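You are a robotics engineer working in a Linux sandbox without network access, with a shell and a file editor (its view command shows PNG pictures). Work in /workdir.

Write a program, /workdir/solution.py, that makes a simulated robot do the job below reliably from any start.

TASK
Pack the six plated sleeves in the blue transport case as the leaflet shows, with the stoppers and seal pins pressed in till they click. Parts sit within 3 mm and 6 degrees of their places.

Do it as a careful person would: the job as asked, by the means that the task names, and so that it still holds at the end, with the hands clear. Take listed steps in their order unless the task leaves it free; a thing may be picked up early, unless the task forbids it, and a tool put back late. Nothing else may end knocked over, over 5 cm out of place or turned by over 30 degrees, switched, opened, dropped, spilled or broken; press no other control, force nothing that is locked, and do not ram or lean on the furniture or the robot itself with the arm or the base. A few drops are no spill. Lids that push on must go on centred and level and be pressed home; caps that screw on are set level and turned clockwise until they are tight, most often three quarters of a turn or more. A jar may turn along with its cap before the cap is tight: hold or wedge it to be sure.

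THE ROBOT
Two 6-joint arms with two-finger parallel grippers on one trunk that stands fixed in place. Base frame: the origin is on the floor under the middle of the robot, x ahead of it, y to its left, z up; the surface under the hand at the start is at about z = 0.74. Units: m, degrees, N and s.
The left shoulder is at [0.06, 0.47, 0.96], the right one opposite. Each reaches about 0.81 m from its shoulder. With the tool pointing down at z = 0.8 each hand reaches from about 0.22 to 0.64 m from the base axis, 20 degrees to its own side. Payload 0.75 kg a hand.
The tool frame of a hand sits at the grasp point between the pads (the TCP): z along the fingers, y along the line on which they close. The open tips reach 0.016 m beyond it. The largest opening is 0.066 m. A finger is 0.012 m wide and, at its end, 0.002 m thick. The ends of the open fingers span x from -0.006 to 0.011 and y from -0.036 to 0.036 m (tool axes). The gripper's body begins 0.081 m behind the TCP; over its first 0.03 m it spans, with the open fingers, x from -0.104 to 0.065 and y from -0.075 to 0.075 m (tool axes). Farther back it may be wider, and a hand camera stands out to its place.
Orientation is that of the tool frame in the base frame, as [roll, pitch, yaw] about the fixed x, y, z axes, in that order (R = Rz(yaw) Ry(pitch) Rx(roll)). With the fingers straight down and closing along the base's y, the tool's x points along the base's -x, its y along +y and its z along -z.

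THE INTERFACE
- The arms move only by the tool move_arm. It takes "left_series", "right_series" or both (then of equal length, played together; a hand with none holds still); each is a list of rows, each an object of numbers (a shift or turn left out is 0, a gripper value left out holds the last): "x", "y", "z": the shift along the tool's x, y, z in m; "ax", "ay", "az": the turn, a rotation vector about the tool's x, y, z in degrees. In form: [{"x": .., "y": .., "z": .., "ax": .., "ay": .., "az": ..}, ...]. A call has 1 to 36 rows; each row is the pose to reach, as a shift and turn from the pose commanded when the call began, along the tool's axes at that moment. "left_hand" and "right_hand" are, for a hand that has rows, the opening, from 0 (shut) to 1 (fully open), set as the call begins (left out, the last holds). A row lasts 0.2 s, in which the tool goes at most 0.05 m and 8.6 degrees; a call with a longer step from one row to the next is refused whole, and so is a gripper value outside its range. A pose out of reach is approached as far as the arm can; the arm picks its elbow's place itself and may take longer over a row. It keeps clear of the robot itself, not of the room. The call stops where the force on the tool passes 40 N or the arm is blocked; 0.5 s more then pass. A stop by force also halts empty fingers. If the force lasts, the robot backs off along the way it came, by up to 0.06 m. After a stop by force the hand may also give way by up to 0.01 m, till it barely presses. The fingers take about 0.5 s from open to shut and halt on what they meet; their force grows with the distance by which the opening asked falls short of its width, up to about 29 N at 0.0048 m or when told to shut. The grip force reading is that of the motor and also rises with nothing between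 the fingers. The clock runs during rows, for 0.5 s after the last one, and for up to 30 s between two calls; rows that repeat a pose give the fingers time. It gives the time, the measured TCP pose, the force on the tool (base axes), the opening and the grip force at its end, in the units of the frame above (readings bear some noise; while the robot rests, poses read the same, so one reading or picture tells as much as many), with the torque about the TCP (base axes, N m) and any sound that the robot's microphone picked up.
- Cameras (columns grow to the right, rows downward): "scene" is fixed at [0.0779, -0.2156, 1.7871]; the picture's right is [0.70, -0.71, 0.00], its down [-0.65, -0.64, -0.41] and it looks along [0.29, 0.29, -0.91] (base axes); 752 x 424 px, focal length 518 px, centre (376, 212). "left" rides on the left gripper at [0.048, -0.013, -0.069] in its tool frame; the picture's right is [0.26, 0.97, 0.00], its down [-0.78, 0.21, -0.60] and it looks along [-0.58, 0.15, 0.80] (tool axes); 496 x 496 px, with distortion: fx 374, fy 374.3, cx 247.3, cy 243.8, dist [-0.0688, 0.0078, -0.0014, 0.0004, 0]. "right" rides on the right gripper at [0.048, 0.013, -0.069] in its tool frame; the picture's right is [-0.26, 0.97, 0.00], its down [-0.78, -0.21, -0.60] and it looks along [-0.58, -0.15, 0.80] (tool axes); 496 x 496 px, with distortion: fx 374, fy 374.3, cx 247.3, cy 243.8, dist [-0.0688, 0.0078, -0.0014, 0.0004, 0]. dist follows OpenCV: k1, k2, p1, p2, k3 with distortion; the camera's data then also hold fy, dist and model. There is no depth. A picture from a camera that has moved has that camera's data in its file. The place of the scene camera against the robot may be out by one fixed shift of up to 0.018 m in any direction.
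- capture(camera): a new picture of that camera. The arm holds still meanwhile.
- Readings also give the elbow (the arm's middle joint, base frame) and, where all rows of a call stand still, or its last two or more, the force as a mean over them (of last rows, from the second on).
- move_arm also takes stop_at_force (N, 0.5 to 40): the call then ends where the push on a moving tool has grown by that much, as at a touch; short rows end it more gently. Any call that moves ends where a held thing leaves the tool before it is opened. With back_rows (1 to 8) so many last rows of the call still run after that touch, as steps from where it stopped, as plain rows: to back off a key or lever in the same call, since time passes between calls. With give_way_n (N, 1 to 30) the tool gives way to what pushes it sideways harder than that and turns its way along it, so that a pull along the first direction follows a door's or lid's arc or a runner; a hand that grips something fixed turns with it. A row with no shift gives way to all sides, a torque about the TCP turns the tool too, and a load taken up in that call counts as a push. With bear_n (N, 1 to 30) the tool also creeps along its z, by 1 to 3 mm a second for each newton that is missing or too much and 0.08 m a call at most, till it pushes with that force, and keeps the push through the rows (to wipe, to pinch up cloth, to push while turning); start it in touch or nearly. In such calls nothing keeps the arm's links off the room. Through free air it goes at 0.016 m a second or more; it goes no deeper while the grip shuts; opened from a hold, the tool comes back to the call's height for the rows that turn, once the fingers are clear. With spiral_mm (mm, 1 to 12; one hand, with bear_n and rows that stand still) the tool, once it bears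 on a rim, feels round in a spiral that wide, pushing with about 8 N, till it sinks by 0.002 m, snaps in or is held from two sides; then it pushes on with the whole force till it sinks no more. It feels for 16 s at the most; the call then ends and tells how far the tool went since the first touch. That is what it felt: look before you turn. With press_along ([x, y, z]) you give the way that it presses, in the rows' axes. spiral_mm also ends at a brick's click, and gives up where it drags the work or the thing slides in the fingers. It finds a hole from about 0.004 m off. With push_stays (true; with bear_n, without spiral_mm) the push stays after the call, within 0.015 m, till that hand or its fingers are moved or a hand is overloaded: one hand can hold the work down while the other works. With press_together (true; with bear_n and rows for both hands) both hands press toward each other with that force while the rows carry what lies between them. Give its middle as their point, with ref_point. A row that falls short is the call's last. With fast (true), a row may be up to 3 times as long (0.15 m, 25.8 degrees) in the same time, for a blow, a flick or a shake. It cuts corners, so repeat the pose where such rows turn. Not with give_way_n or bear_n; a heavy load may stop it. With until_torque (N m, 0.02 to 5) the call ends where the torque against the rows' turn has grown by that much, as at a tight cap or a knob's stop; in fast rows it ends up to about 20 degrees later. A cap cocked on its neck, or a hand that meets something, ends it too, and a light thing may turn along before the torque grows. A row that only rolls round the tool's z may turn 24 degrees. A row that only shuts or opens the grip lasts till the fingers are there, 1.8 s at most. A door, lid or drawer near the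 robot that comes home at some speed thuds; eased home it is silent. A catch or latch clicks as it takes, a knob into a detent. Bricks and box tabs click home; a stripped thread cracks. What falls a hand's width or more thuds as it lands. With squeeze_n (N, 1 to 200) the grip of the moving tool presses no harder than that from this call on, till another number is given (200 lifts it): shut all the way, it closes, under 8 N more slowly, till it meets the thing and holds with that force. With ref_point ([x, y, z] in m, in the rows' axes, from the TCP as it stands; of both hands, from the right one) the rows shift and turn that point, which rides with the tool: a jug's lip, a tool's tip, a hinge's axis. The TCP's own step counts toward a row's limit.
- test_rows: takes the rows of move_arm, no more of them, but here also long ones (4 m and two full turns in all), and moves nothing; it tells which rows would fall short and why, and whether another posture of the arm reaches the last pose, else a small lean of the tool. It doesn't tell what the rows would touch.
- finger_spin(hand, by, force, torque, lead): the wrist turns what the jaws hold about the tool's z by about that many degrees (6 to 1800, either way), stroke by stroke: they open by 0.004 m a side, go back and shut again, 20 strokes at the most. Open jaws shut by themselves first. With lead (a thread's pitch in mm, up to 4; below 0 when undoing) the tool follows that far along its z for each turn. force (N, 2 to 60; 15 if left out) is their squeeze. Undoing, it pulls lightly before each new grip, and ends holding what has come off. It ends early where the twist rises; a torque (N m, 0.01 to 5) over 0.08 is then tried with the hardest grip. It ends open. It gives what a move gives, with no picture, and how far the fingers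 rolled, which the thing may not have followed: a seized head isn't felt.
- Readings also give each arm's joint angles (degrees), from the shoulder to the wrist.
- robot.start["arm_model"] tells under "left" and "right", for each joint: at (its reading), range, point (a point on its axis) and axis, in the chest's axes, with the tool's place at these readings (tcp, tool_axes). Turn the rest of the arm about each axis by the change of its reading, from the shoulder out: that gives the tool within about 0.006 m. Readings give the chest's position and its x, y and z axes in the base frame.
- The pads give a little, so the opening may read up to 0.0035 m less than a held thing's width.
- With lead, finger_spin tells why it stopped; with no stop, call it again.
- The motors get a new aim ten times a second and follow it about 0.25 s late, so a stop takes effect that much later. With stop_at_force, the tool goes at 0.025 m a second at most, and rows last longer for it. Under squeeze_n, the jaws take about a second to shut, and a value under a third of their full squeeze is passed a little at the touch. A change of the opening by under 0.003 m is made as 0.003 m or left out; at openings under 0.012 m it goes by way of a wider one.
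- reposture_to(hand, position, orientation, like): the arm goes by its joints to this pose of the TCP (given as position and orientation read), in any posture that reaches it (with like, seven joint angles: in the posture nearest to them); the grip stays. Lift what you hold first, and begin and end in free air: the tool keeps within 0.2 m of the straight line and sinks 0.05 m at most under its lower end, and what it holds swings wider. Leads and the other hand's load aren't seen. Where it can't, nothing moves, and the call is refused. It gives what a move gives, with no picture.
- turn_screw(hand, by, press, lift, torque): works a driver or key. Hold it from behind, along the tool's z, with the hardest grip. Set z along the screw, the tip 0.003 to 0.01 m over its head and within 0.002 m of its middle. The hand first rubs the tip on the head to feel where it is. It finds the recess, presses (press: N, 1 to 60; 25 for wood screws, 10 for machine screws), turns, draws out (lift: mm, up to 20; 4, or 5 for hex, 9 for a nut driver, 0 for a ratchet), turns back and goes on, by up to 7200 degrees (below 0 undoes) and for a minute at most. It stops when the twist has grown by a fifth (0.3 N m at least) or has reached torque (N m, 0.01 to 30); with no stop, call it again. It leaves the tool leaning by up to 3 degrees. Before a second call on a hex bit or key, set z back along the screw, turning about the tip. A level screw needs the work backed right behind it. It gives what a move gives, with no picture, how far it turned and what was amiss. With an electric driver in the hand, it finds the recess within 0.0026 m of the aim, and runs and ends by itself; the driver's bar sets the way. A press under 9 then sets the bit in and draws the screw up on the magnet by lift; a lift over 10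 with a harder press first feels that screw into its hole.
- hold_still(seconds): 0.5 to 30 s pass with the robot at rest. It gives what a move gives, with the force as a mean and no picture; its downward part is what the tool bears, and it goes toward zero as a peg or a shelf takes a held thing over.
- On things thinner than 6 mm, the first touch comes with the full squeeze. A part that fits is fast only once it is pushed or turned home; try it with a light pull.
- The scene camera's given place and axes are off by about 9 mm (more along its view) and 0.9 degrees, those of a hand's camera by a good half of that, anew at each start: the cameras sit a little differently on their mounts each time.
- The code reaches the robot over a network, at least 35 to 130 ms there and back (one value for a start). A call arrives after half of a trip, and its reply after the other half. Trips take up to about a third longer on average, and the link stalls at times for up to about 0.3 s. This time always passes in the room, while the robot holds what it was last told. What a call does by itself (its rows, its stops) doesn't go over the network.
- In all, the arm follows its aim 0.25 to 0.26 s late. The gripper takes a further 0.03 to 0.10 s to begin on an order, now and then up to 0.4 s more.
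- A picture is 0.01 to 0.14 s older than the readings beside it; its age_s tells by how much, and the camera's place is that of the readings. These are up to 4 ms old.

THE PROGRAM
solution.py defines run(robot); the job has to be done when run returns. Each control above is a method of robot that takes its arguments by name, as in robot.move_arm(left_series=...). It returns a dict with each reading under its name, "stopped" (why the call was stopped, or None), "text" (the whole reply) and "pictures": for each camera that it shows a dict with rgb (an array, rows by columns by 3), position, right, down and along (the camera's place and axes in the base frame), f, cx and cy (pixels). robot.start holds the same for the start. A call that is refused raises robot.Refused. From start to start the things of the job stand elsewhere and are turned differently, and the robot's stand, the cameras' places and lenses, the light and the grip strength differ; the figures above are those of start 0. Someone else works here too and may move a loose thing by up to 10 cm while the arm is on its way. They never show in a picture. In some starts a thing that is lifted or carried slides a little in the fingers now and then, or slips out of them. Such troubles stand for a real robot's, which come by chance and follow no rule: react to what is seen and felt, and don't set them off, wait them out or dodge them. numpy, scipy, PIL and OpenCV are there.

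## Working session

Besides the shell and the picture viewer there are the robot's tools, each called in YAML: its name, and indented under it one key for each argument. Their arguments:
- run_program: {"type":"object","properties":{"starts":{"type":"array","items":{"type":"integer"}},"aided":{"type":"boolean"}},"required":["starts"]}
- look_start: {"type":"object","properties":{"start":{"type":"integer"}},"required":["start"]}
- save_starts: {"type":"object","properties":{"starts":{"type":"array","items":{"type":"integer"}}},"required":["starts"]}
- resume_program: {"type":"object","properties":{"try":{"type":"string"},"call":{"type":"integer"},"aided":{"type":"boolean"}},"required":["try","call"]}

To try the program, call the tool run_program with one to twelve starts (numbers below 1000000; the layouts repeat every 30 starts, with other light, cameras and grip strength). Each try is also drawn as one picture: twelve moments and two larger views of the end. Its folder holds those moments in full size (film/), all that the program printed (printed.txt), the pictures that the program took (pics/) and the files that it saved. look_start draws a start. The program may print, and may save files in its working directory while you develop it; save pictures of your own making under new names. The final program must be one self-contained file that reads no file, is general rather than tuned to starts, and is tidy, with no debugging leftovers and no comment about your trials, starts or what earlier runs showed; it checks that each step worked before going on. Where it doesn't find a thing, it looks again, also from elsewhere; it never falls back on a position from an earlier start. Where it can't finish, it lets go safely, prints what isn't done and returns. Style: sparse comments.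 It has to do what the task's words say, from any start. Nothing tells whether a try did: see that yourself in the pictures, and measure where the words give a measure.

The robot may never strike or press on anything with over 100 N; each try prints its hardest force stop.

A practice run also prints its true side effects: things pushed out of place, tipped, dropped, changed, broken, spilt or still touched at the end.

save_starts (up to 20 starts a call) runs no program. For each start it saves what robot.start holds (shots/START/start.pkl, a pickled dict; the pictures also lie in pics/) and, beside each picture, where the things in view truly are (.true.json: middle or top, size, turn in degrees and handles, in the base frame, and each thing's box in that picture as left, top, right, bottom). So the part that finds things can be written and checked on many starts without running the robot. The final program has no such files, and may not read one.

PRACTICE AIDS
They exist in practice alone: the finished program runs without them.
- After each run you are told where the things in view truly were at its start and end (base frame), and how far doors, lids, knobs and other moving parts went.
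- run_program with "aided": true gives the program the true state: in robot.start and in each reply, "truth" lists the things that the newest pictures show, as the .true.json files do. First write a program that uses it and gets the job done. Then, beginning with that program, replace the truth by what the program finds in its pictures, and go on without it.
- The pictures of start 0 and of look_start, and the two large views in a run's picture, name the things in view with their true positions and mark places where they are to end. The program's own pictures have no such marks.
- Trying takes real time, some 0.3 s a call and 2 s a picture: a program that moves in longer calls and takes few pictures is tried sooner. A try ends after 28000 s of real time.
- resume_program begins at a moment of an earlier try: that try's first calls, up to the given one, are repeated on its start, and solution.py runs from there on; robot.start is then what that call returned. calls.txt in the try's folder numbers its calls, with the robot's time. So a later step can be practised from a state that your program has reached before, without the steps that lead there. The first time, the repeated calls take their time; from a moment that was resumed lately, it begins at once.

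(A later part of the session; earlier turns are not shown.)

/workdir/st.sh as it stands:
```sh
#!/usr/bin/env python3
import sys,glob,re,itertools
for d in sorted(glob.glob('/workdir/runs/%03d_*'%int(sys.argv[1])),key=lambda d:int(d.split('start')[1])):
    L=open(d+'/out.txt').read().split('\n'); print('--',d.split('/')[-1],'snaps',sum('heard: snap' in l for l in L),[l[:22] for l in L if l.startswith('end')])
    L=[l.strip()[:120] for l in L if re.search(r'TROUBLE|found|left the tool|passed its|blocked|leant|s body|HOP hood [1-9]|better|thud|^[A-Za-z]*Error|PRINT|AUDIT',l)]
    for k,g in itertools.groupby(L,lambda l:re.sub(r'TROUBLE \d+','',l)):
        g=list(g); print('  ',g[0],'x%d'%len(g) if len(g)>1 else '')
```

```bash
cd /workdir; ./st.sh 28 | grep -v AUDIT | cut -c1-150; awk '/seal pin$/{f=1} f' runs/028_start24/out.txt | grep -v "TRUE\|settle\|lower\|bring" | cut -c1-150 | head -64
```

```text
-- 028_start18 snaps 8 ['end real 1384 cpu 38 [']
   PRINT The case is packed and sealed. 
-- 028_start19 snaps 8 ['end real 1598 cpu 45 [']
   better [0.46 0.02] 59.99999999999999 [] 13.394068488800858 
   TROUBLE 675 lost sight of the case 
   PRINT The case is packed and sealed. 
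-- 028_start20 snaps 8 ['end real 1501 cpu 47 [']
   better [0.48 0.1 ] 90.0 [] 9.089608512540991 
   TROUBLE 208 the short divider does not slide in 
   TROUBLE 871 lost sight of the seal pin 
   PRINT The case is packed and sealed. 
-- 028_start21 snaps 8 ['end real 1492 cpu 43 [']
   better [0.5  0.03] 89.59470062447724 ['seal pin'] 13.427842106155683 
   PRINT The case is packed and sealed. 
-- 028_start22 snaps 8 ['end real 1385 cpu 45 [']
   better [0.46 0.1 ] 105.00000000000001 [] 7.365188075029477 
   PRINT The case is packed and sealed. 
-- 028_start23 snaps 8 ['end real 1520 cpu 43 [']
   better rack 0.027 165 12 2.3874550253465547 0 
   better [0.43 0.06] 90.0 [] 8.846430088414197 
   TROUBLE 247 the short divider does not slide in 
   TROUBLE 479 lost sight of the sleeve 
   PRINT The case is packed and sealed. 
-- 028_start24 snaps 7 ['end real 1801 cpu 57 [']
   better [0.45 0.08] 90.0 [] 11.915270741871595 
   TROUBLE 855 lost sight of the case x11
   PRINT Giving up: lost sight of the case 
   PRINT Not done: 1 x seal pin. 
-- 028_start25 snaps 8 ['end real 1482 cpu 44 [']
   better [0.5  0.13] 90.03015461852746 ['stopper'] 7.0820793210222845 
   TROUBLE 216 the short divider does not slide in 
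   PRINT The case is packed and sealed. 
== call 783 t 1507.2 real 1299 seal pin
  workload 2.7026880336005896 [] 0
== call 783 t 1507.2 real 1299 seal pin
   right [ 0.4  -0.15  0.75] goal 1 cost 7.0 skew 0 grasp [ 1.3  0.  24. ] tilt 60
   measure 786 seal pin 64 66 [ 0.2  0.4 -0.4  0.  -0.  -0.5] sd [0.14 0.19 0.89]
   measure 788 seal pin 78 79 [-0.3 -0.5  0.1  0.   0.   0.2] sd [0.11 0.1  0.62]
   gripped 0.0164 [ 0.5  0.  -1.  -0.7 -0.3  0.2] q [ 55.34  49.08  76.61 -24.68  71.38 -50.92]
   in hand 797 seal pin [(69, 69), (70, 70), (69, 70)] [ 0.2  0.1  0.2 -0.2 -0.1  0.3] w 0.0164
== call 797 t 1531.9 real 1313 seal pin
   right [ 0.4  -0.15  0.78] goal 1 cost 6.8 skew 0 grasp [ 1.3  0.  24. ] tilt 60
   in hand 800 seal pin [(58, 69), (59, 70), (59, 69)] [ 0.   0.   0.  -0.   0.1  0.1] w 0.0164
   measure 800 case 142 167 [-0.2 -0.1  0.1  0.2  0.2  0.3] sd [0.21 0.25 0.25]
   off [-1.1  0.1 -1.  -0.3  0.7  0.4]
   HOP seal pin 0 12.8
   [call 816] None ['heard: snap']
    press 16 [ -0.26  -1.06 -13.86] F [ 1.2  1.8 13.2] 1
   measure 820 case 128 153 [-0.4 -0.5 -0.3  0.1  0.3  0.6] sd [0.24 0.27 0.26]
   measure 820 seal pin 55 55 [-0.3 -0.5  1.4 -0.   0.  -0. ] sd [0.1  0.72 0.19]
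   SEAT [  99.3   -1.    10.1   -0.    -0.  -170.3]
== call 821 t 1565.8 real 1359 seal pin
   left [ 0.35 -0.11  0.75] goal 0 cost 9.9 skew 0 grasp [ 1.1 -0.  24. ] tilt 50
   measure 826 seal pin 59 63 [-0.1 -0.9  0.5 -0.  -0.   0.7] sd [0.51 0.46 0.71]
   measure 828 seal pin 53 75 [ 0.3  0.5  0.2 -0.  -0.1 -0. ] sd [0.54 0.24 0.51]
   gripped 0.0165 [ 0.3 -0.1 -0.   0.   0.4 -0.7] q [-71.7   55.07  68.75  49.42  33.82 -74.84]
   in hand 836 seal pin [(19, 35), (19, 35), (30, 34)] [-0.9 -0.   2.3  2.9  8.8  2.7] w 0.0165
== call 836 t 1599.9 real 1379 seal pin
   left [ 0.35 -0.11  0.77] goal 0 cost 7.4 skew 0 grasp [ 1.1 -0.  24. ] tilt 50
   in hand 839 seal pin [(19, 33), (19, 33), (25, 37)] [ 0.  0. -0. -0.  0. -0.] w 0.0165
   measure 839 case 24 95 [ 2.6 -0.1  0.3  0.   0.   0. ] sd [1.37 0.29 1.35]
   off [-1.4 -1.  -1.6  0.1  0.4 -0.6]
   HOP seal pin 0 12.1
    press 22 [-3.33 -2.98 -4.47] F [-0.9 -3.7 22.8] 0
   in hand 855 seal pin [(1, 32), (18, 38), (25, 41)] [ 2.3  0.1  0.2 -0.3 -2.3 -0.2] w 0.0165
   measure 855 case 18 98 [ 2.4  0.2  0.4  0.  -0.   0.3] sd [1.41 0.3  1.38]
== call 855 t 1630.7 real 1416 seal pin
TROUBLE 855 lost sight of the case
   measure 858 case 40 66 [ 0.9  0.9  0.3 -0.  -0.  -0.8] sd [0.4  0.83 1.2 ]
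   sought case [0.45 0.08 0.76] -> [(array([0.45, 0.08, 0.76]), np.float64(0.0))]
== call 863 t 1656.3 real 1434 seal pin
   left [0.41 0.26 0.89] goal 0 cost 7.4 skew 0 grasp [ 1.1 -0.  24. ] tilt 50
   in hand 865 seal pin [(1, 32), (18, 38), (24, 42)] [ 2.3  0.1  0.4 -0.2 -1.1 -0. ] w 0.0165
   measure 865 case 21 92 [ 0.9 -0.7  0.2  0.   0.   0.5] sd [1.25 0.3  1.4 ]
== call 865 t 1664.1 real 1440 seal pin
TROUBLE 865 lost sight of the case
   measure 868 case 132 171 [-0.3 -0.5 -0.  -0.   0.1  0.3] sd [1.05 0.28 0.92]
   sought case [0.45 0.08 0.76] -> [(array([0.45, 0.08, 0.76]), np.float64(0.0))]
== call 874 t 1703.1 real 1466 seal pin
   left [0.41 0.26 0.89] goal 0 cost 7.8 skew 0 grasp [ 1.1 -0.  24. ] tilt 50
   in hand 876 seal pin [(1, 32), (19, 38), (25, 42)] [ 2.3  0.1  0.3 -0.2 -1.1  0. ] w 0.0165
   measure 876 case 19 98 [ 1.  -0.3  0.1  0.  -0.   0.1] sd [1.37 0.31 1.38]
== call 876 t 1710.8 real 1472 seal pin
TROUBLE 876 lost sight of the case
   measure 879 case 142 172 [-0.2  0.2 -0.  -0.   0.1 -0. ] sd [0.91 0.27 0.81]
   sought case [0.45 0.08 0.76] -> [(array([0.45, 0.08, 0.76]), np.float64(0.0))]
== call 885 t 1749.9 real 1499 seal pin
   left [0.41 0.26 0.89] goal 0 cost 7.9 skew 0 grasp [ 1.1 -0.  24. ] tilt 50
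   in hand 887 seal pin [(1, 32), (19, 38), (25, 41)] [ 2.3  0.   0.3 -0.2 -1.8 -0.1] w 0.0164
   measure 887 case 20 94 [ 1.2 -0.4  0.2  0.  -0.   0. ] sd [1.31 0.31 1.39]
== call 887 t 1757.6 real 1505 seal pin
TROUBLE 887 lost sight of the case
   measure 890 case 136 168 [ 0.3 -0.2  0.  -0.1  0.  -0. ] sd [0.98 0.27 0.85]
   sought case [0.45 0.08 0.76] -> [(array([0.45, 0.08, 0.76]), np.float64(0.0))]
== call 896 t 1796.6 real 1532 seal pin
   left [0.41 0.26 0.89] goal 0 cost 7.8 skew 0 grasp [ 1.1 -0.  24. ] tilt 50
```

```bash
cd /workdir && python3 rv.py 28_24 3 1 828 836 -836 839 -839 855
```

```text
(no output)
```

View /workdir/v/a.png

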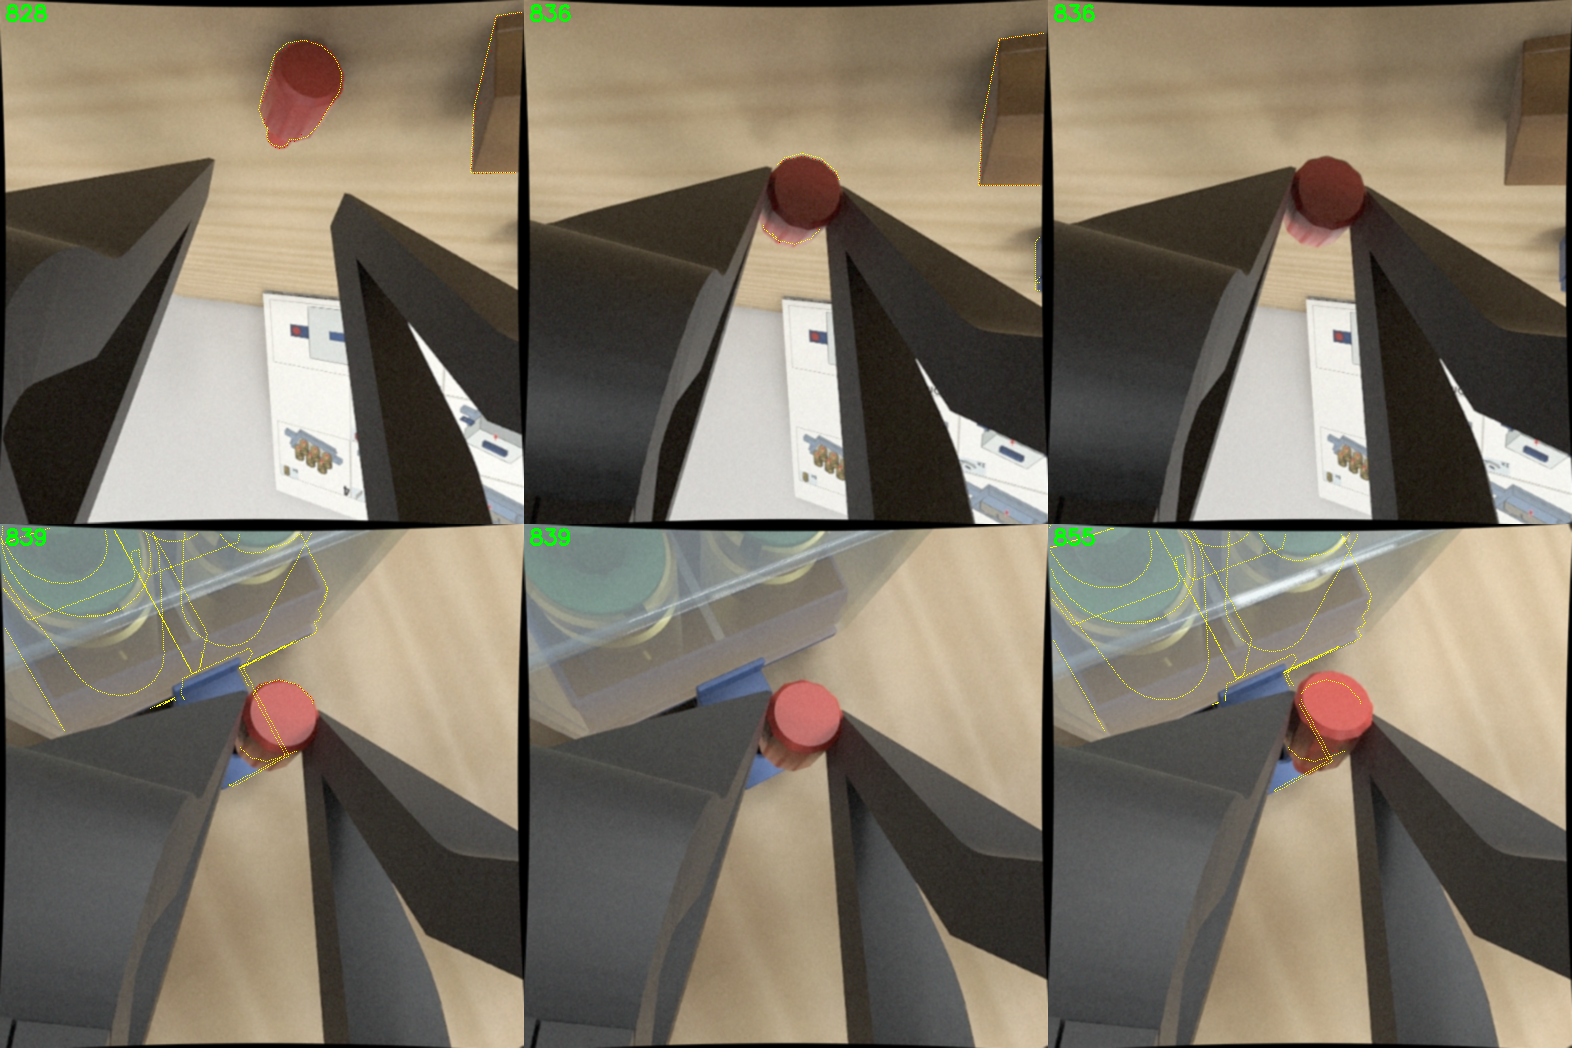

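```bash
cd /workdir && wc -l src/*.py && cat src/a_geom.py src/b_arm.py
```

```text
   118 src/a_geom.py
   259 src/b_arm.py
   107 src/c_shapes.py
   328 src/d_vision.py
    81 src/dev.py
     6 src/e10.py
    16 src/e11.py
    21 src/e12.py
    18 src/e13.py
    83 src/e_space.py
   271 src/f_scene.py
   172 src/g_plan.py
   261 src/h_work.py
   399 src/i_job.py
  2140 total
"""Packs the plated sleeves into the transport case, step by step as the leaflet shows."""
import functools
import heapq

import cv2
import numpy as np
from scipy.optimize import least_squares
from scipy.spatial import ConvexHull
from scipy.spatial.transform import Rotation

TABLE = 0.74
MM = 0.001
norm = np.linalg.norm


class Trouble(Exception):
    """A step could not be done."""


class Stuck(Trouble):
    """No grasp leads on from how things stand."""


class Missing(Trouble):
    """A search of the whole table was in vain."""


class Lost(Trouble):
    """A part is not where it was thought to be."""

    def __init__(self, part, dropped=False):
        super().__init__(f'the {part.shape.name} slipped from the hand' if dropped else f'lost sight of the {part.shape.name}')
        self.part, self.dropped = part, dropped


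# ---------------------------------------------------------------- geometry

def pose(R=np.eye(3), p=(0, 0, 0)):
    R, p = np.asarray(R, float), np.asarray(p, float)
    T = np.zeros(np.broadcast_shapes(R.shape[:-2], p.shape[:-1]) + (4, 4))
    T[..., :3, :3], T[..., :3, 3], T[..., 3, 3] = R, p, 1
    return T


def shift(x=0, y=0, z=0):
    return pose(p=np.stack(np.broadcast_arrays(x, y, z), -1))


def turn(axis, degrees):
    a = np.radians(degrees)
    i, j = {'x': (1, 2), 'y': (2, 0), 'z': (0, 1)}[axis]
    T = np.tile(np.eye(4), np.shape(a) + (1, 1))
    T[..., i, i] = T[..., j, j] = np.cos(a)
    T[..., j, i], T[..., i, j] = np.sin(a), -np.sin(a)
    return T


def inv(T):
    R = np.swapaxes(T[..., :3, :3], -1, -2)
    return pose(R, -(R @ T[..., :3, 3:])[..., 0])


def apply(T, X):
    X = np.asarray(X, float)
    if X.ndim == 1:
        return T[..., :3, :3] @ X + T[..., :3, 3]
    return X @ np.swapaxes(T[..., :3, :3], -1, -2) + T[..., None, :3, 3]


def twist(x):
    x = np.asarray(x, float)
    return pose(Rotation.from_rotvec(x[..., 3:]).as_matrix(), x[..., :3])


def untwist(T):
    return np.concatenate([T[..., :3, 3], Rotation.from_matrix(T[..., :3, :3]).as_rotvec()], -1)


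def adjoint(T):
    A = np.kron(np.eye(2), T[:3, :3])
    A[:3, 3:] = np.cross(T[:3, 3], T[:3, :3].T).T
    return A


def spread(mm, degrees):
    """Covariance of a pose from its standard deviations."""
    return np.diag(np.r_[np.broadcast_to(mm, 3) * MM, np.radians(np.broadcast_to(degrees, 3))] ** 2)


def about(point, degrees):
    """A turn round the vertical through a point."""
    return pose(p=point) @ turn('z', degrees) @ pose(p=-np.asarray(point))


def on_table(x, y, yaw=0, z=0):
    return shift(x, y, TABLE + z) @ turn('z', yaw)


def yaw_of(T):
    return np.degrees(np.arctan2(T[..., 1, 0], T[..., 0, 0]))


def lean_of(T):
    return np.degrees(np.arccos(np.clip(T[..., 2, 2], -1, 1)))


def wrap(degrees, period=360):
    return (degrees + period / 2) % period - period / 2


def grid(*axes):
    return [a.ravel() for a in np.meshgrid(*axes, indexing='ij')]


def aim(azimuth, tilt):
    """Tool pointing down, then swung by tilt towards azimuth, its camera behind."""
    return turn('z', azimuth) @ turn('y', 180 - np.asarray(tilt, float))


# ---------------------------------------------------------------- arms

LIMITS = np.array([[-170, 170], [-60, 70], [20, 160], [-105, 105], [7, 122], [-170, 170]], float)
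STIFFNESS = np.array([1.5, 4.0, 4.0, 0.86, 1.6, 0.4])
FRICTION = np.array([0.11, 0.69, 0.28, 0.07, 0.07, 0.03])
OPENING, SHUT, STRETCHED = 0.066, 0.0008, 50


class Arm:
    """Kinematics, calibration and friction-compensated motion of one arm."""

    def __init__(self, robot, side):
        self.robot, self.side = robot, side
        self.sign = 1 if side == 'left' else -1
        model = robot.start['arm_model'][side]
        points = np.array(model['point'])
        self.shoulder = points[1] + robot.start['chest position']
        upper = points[3] - points[1]
        self.upper = norm(upper)
        self.crank = np.degrees(np.arctan2(norm(upper[:2]), upper[2])) - model['at'][1]
        self.fore, self.hand = norm(points[5] - points[3]), norm(points[5] - model['tcp'])
        self.note(robot.start)
        self.mount = inv(self.fk(self.q)) @ camera_pose(robot.start['pictures'][side])
        self.calibrate(np.zeros(21))
        self.lag = np.array([-FRICTION, FRICTION])
        self.load, self.grasp, self.choice = None, None, None
        self.woods, self.parked, self.snaps = [], False, 0
        self.command, self.in_step = self.q + self.droop(self.q), False

    def calibrate(self, x):
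        self.calibration, self.offset, self.flex = x, x[:6], x[18:]
        self.flange = twist(x[6:12])
        self.base = shift(*self.shoulder) @ twist(x[12:18]) @ shift(*-self.shoulder)

    def frames(self, q):
        q = np.moveaxis(np.asarray(q, float), -1, 0)
        f1 = shift(*self.shoulder) @ turn('z', q[0])
        f2 = f1 @ turn('y', q[1] + self.crank)
        f3 = f2 @ shift(z=self.upper) @ turn('y', q[2] - self.crank - 90)
        f4 = f3 @ shift(self.fore) @ turn('x', q[3])
        f5 = f4 @ turn('y', q[4])
        return f1, f2, f3, f4, f5, f5 @ turn('x', q[5]) @ shift(self.hand) @ turn('y', 90)

    def fk(self, q):
        return self.frames(q)[5]

    def ik(self, T):
        w = T[..., :3, 3] - self.hand * T[..., :3, 2] - self.shoulder
        r, d = norm(w[..., :2], axis=-1), norm(w, axis=-1)
        a, b = self.upper, self.fore
        bend = np.arccos(np.clip((d * d - a * a - b * b) / (2 * a * b), -1, 1))
        rise = np.arctan2(r, w[..., 2]) - np.arctan2(b * np.sin(bend), a + b * np.cos(bend))
        q1, q2, q3 = np.degrees([np.arctan2(w[..., 1], w[..., 0]), rise, bend])
        q2, q3 = q2 - self.crank, q3 + self.crank
        W = inv(turn('z', q1) @ turn('y', q2 + q3 - 90)) @ T @ turn('y', -90)
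        wrist = np.degrees([np.arctan2(W[..., 1, 0], -W[..., 2, 0]), np.arccos(np.clip(W[..., 0, 0], -1, 1)),
                            np.arctan2(W[..., 0, 1], W[..., 0, 2])])
        return np.stack([q1, q2, q3, *wrist], -1)

    def sag(self, q):
        error = np.zeros(np.shape(q)) + self.offset
        pitch = np.radians(np.cumsum(np.asarray(q)[..., [1, 2, 4]], -1))
        error[..., [1, 2, 4]] += self.flex * (np.sin(pitch) - [0.5, 0.9, 0.2])
        return error

    def tool(self, q=None):
        q = self.q if q is None else q
        return self.base @ self.fk(q + self.sag(q)) @ self.flange

    def joints(self, T):
        q = self.ik(inv(self.base) @ T @ inv(self.flange))
        return q - self.sag(q - self.offset)

    def climb(self, T, heights):
        """Joint angles up from a pose, drawn towards the shoulder where the arm would stretch too far."""
        T, full = shift(z=heights) @ T, self.upper + self.fore
        wrist = T[:, :3, 3] - self.hand * T[:, :3, 2] - self.shoulder
        span = np.clip(norm(wrist[0]), 0.955 * full, 0.996 * full)
        excess = np.maximum(1 - np.sqrt(np.maximum(span ** 2 - wrist[:, 2] ** 2, 0)) / norm(wrist[:, :2], axis=1), 0)
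        return np.clip(self.joints(shift(-wrist[:, 0] * excess, -wrist[:, 1] * excess) @ T), *LIMITS.T)

    def jacobian(self, q, point):
        """Motion of a point of the tool, in m and rad per rad."""
        frames = self.frames(q)
        axes = np.array([f[:3, k] for f, k in zip(frames, (2, 1, 1, 0, 1, 2))])
        at = apply(frames[5], point)
        return np.vstack([np.cross(axes, at - np.array([f[:3, 3] for f in frames])).T, axes.T])

    @staticmethod
    def slack(q):
        return np.minimum(q - LIMITS[:, 0], LIMITS[:, 1] - q).min(-1)

    def headroom(self, T):
        """How far the wrist keeps off the robot's own stand."""
        wrist = apply(T, [0, 0, -self.hand])
        return wrist[..., 2] - 0.915 + np.maximum(wrist[..., 0] - 0.19, 0)

    def note(self, reply):
        get = lambda name: reply[f'{self.side}_{name}']
        R = Rotation.from_euler('xyz', get('orientation'), degrees=True).as_matrix()
        self.q = self.ik(pose(R, get('position')))
        self.width, self.force, self.reading = get('grip_width'), np.array(get('ft_force')), list(get('joint angles'))
        self.cramped = any(words in reply.get('text', '') for words in ('leant on', "robot's body"))

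    def droop(self, q):
        """The lead that the joints need to bear the arm and its load."""
        weight = self.load.shape.weight if self.load else 0
        own = np.array([0, -0.41 - 1.2 * np.sin(np.radians(q[1] + self.crank)), -0.44, 0, -0.09, -0.12])
        return own + weight * self.jacobian(q, (0, 0, 0))[2] / STIFFNESS

    def sync(self):
        """Gives the controller an absolute aim, so that its relative rows are known exactly."""
        T = self.fk(self.command)
        try:
            reply = self.robot.reposture_to(hand=self.side, position=T[:3, 3].tolist(), like=self.reading,
                                            orientation=Rotation.from_matrix(T[:3, :3]).as_euler('xyz', degrees=True).tolist())
        except self.robot.Refused:
            return
        self.note(reply)
        self.in_step = not reply['stopped']

    def send(self, commands, width=None, **options):
        """Plays commanded joint angles as rows; tells whether all of them ran."""
        rows, last = [], self.command
        for q in commands:
            fine = self.fk(np.linspace(last, q, 9))
            step = 8 * norm(untwist(inv(fine[:-1]) @ fine[1:]).reshape(8, 2, 3), axis=2).max(0)
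            # In a stretched arm, the friction of a quick shoulder reads as a blow.
            pace = [12, 0.5 if min(q[2], last[2]) < STRETCHED - 1 else 12, 12, 12, 12, 12]
            n = int(max(step[0] / 0.046, np.degrees(step[1]) / 8, max(abs(q - last) / pace))) + 1
            rows += list(np.linspace(last, q, n + 1)[1:])
            last = q
        if width is not None:
            options[f'{self.side}_hand'] = float(np.clip(width / OPENING, 0, 1))
        while rows:
            steps = untwist(inv(self.fk(self.command)) @ self.fk(rows[:36]))
            steps[:, 3:] = np.degrees(steps[:, 3:])
            n = max(1, int(np.cumprod(norm(steps[:, 3:], axis=1) < 150).sum()))
            series = [dict(zip(('x', 'y', 'z', 'ax', 'ay', 'az'), s.tolist())) for s in steps[:n]]
            reply = self.robot.move_arm(**{f'{self.side}_series': series}, **options)
            self.note(reply)
            self.snaps += 'snap' in reply['text']
            self.command, rows = rows[n - 1], rows[n:]
            short = reply['stopped'] or 'out of reach' in reply['text']
            if short:
                self.command, self.in_step = self.q if reply['stopped'] else self.q + self.droop(self.q), False
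            if self.load and (self.width < SHUT or 'left the tool' in reply['text']):
                part, self.load = self.load, None
                part.pose = self.tool() @ self.grasp
                raise Lost(part, dropped=True)
            if short:
                return False
        return True

    def follow(self, path, learn=True, wiggle=True, **options):
        """Runs through joint angles, leading each joint by its friction lag."""
        before, last, lead = self.q, self.q, self.command - self.q - self.droop(self.q)
        commands, way = [], np.zeros(6)
        for q in path:
            moves = abs(q - last) > 0.03
            way = np.where(moves, np.sign(q - last), way)
            lead = np.where(moves, np.where(way > 0, self.lag[1], self.lag[0]), lead)
            last = np.where(moves, q, last)
            commands.append(last + lead + self.droop(last))
        # A slight roll before the end makes the controller take even the smallest step.
        done = self.send(commands[:-1] + [commands[-1] + [0, 0, 0, 0, 0, 1.2 * wiggle]] + commands[-1:] * 2, **options)
        if done and learn:
            miss = np.where(way != 0, last - self.q, 0)
            slid = (way * (self.q - before) > 0.08) | (abs(last - before) > 1) | (way * miss > 0)
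            self.lag += np.clip(miss * slid, -0.5, 0.5) * np.where([way < 0, way > 0], 0.4, 0.15)
        return done

    def nudge(self, q, **options):
        done = self.follow([q], **options)
        if self.cramped:
            raise Stuck(f'the {self.side} arm has no room')
        return done

    def line(self, T, step=0.012, **options):
        """Straight move of the tool."""
        here = self.tool()
        d = untwist(inv(here) @ T)
        n = int(max(norm(d[:3]) / step, np.degrees(norm(d[3:])) / (step * 200))) + 1
        return self.follow(self.joints(here @ twist(np.outer(ease(n), d))), **options)

    def settle(self, T, point, mm=(0.45, 0.45, 1.2), degrees=0.8, tries=10):
        """Nudges the joints till a point of the tool and its turn are where T has them."""
        scale = np.r_[np.array(mm) * MM, np.radians(np.broadcast_to(degrees, 3))]
        for k in range(tries):
            here = self.tool()
            error = np.r_[apply(T, point) - apply(here, point), untwist(T @ inv(here))[3:]] / scale
            if abs(error).max() < 1 + 0.12 * k:
                break
            J = self.jacobian(self.q, point) * np.radians(1) / scale[:, None]
            cost = np.array([8, 12, 8, 1, 1, 1.]) ** 2 / max(1, abs(error).max() / 2) ** 2
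            dq = np.linalg.solve(J.T @ J + np.diag(cost), J.T @ error)
            idle = abs(dq) < [0.05, 0.08, 0.06, 0.04, 0.04, 0.1]
            dq = np.linalg.solve(J.T @ J + np.diag(cost + idle * 1e6), J.T @ error)
            if not self.nudge(self.q + dq):
                break
        dbg('    settle', k, error * scale * [1e3, 1e3, 1e3, 57, 57, 57])

    def height(self, T, point):
        return (apply(self.tool(), point) - apply(T, point))[2]

    def lower(self, T, point, step=0.004, force=5.5):
        """Comes down on a pose by short steps, so that any touch is light; gives the height left."""
        left, stalls, trim = self.height(T, point), 0, np.zeros(6)
        while left > MM and stalls < (1 if self.force[2] > force else 4):
            wanted = min(step, left)
            q = self.joints(shift(z=left - wanted) @ T)
            self.nudge(q + trim, learn=False, wiggle=False)
            trim += 0.45 * (q - self.q)
            left, before = self.height(T, point), left
            stalls = stalls + 1 if before - left < 0.25 * wanted else 0
            dbg('    lower', (apply(self.tool(), point) - apply(T, point)) * 1e3, 'Fz', self.force[2])
        return left

    def press(self, point, depth):
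        """Pushes a point of the tool straight down, harder step by step, till something snaps."""
        start, trim = self.tool(), np.zeros(6)
        for force in np.arange(4, 36, 3):
            moved = apply(self.tool(), point) - apply(start, point)
            if self.snaps or norm(moved[:2]) > 0.004 or moved[2] < -depth:
                break
            wanted = self.joints(shift(z=moved[2]) @ start)
            trim += 0.7 * (wanted - self.q)
            load = -force * self.jacobian(self.q, point)[2] / STIFFNESS
            lead = self.droop(self.q) + self.lag.mean(0) + np.clip(load * 4, -1, 1) * (self.lag[1] - self.lag[0]) / 2
            if not self.send([np.clip(wanted + lead + load + trim, *LIMITS.T)] * 2):
                break
        dbg('    press', force, (apply(self.tool(), point) - apply(start, point)) * 1e3, 'F', self.force, self.snaps)
        self.send(np.linspace(self.command, self.q + self.droop(self.q) + self.lag.mean(0), 5)[1:])

    def grip(self, width, **options):
        return self.send([self.command] * 2, width, **options)


def folded(path, elbow):
    """A path that goes on to bend a stretched arm; shoulder and elbow never turn against each other, as their friction would read as a blow."""
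    bend = elbow - path[-1, 2]
    for way in ([0, -0.67, 0, 0, 0.67, 0], [0, 0.15, 1, 0, -1.15, 0]) if bend > 2 else ():
        path = np.vstack([path, path[-1] + np.outer(ease(int(bend / 2.5) + 1), way) * bend])
    return np.clip(path, *LIMITS.T)


def ease(n):
    """n or a few more fractions that rise gently from 0 to 1."""
    if n < 3:
        return np.arange(1, n + 1) / n
    speed = np.cumsum(np.r_[0.35, 0.7, np.ones(n - 1), 0.7, 0.35, 0.12])
    return speed / speed[-1]


def camera_pose(picture):
    axes = np.array([picture['right'], picture['down'], picture['along']]).T
    return pose(Rotation.from_matrix(axes).as_matrix(), picture['position'])
```

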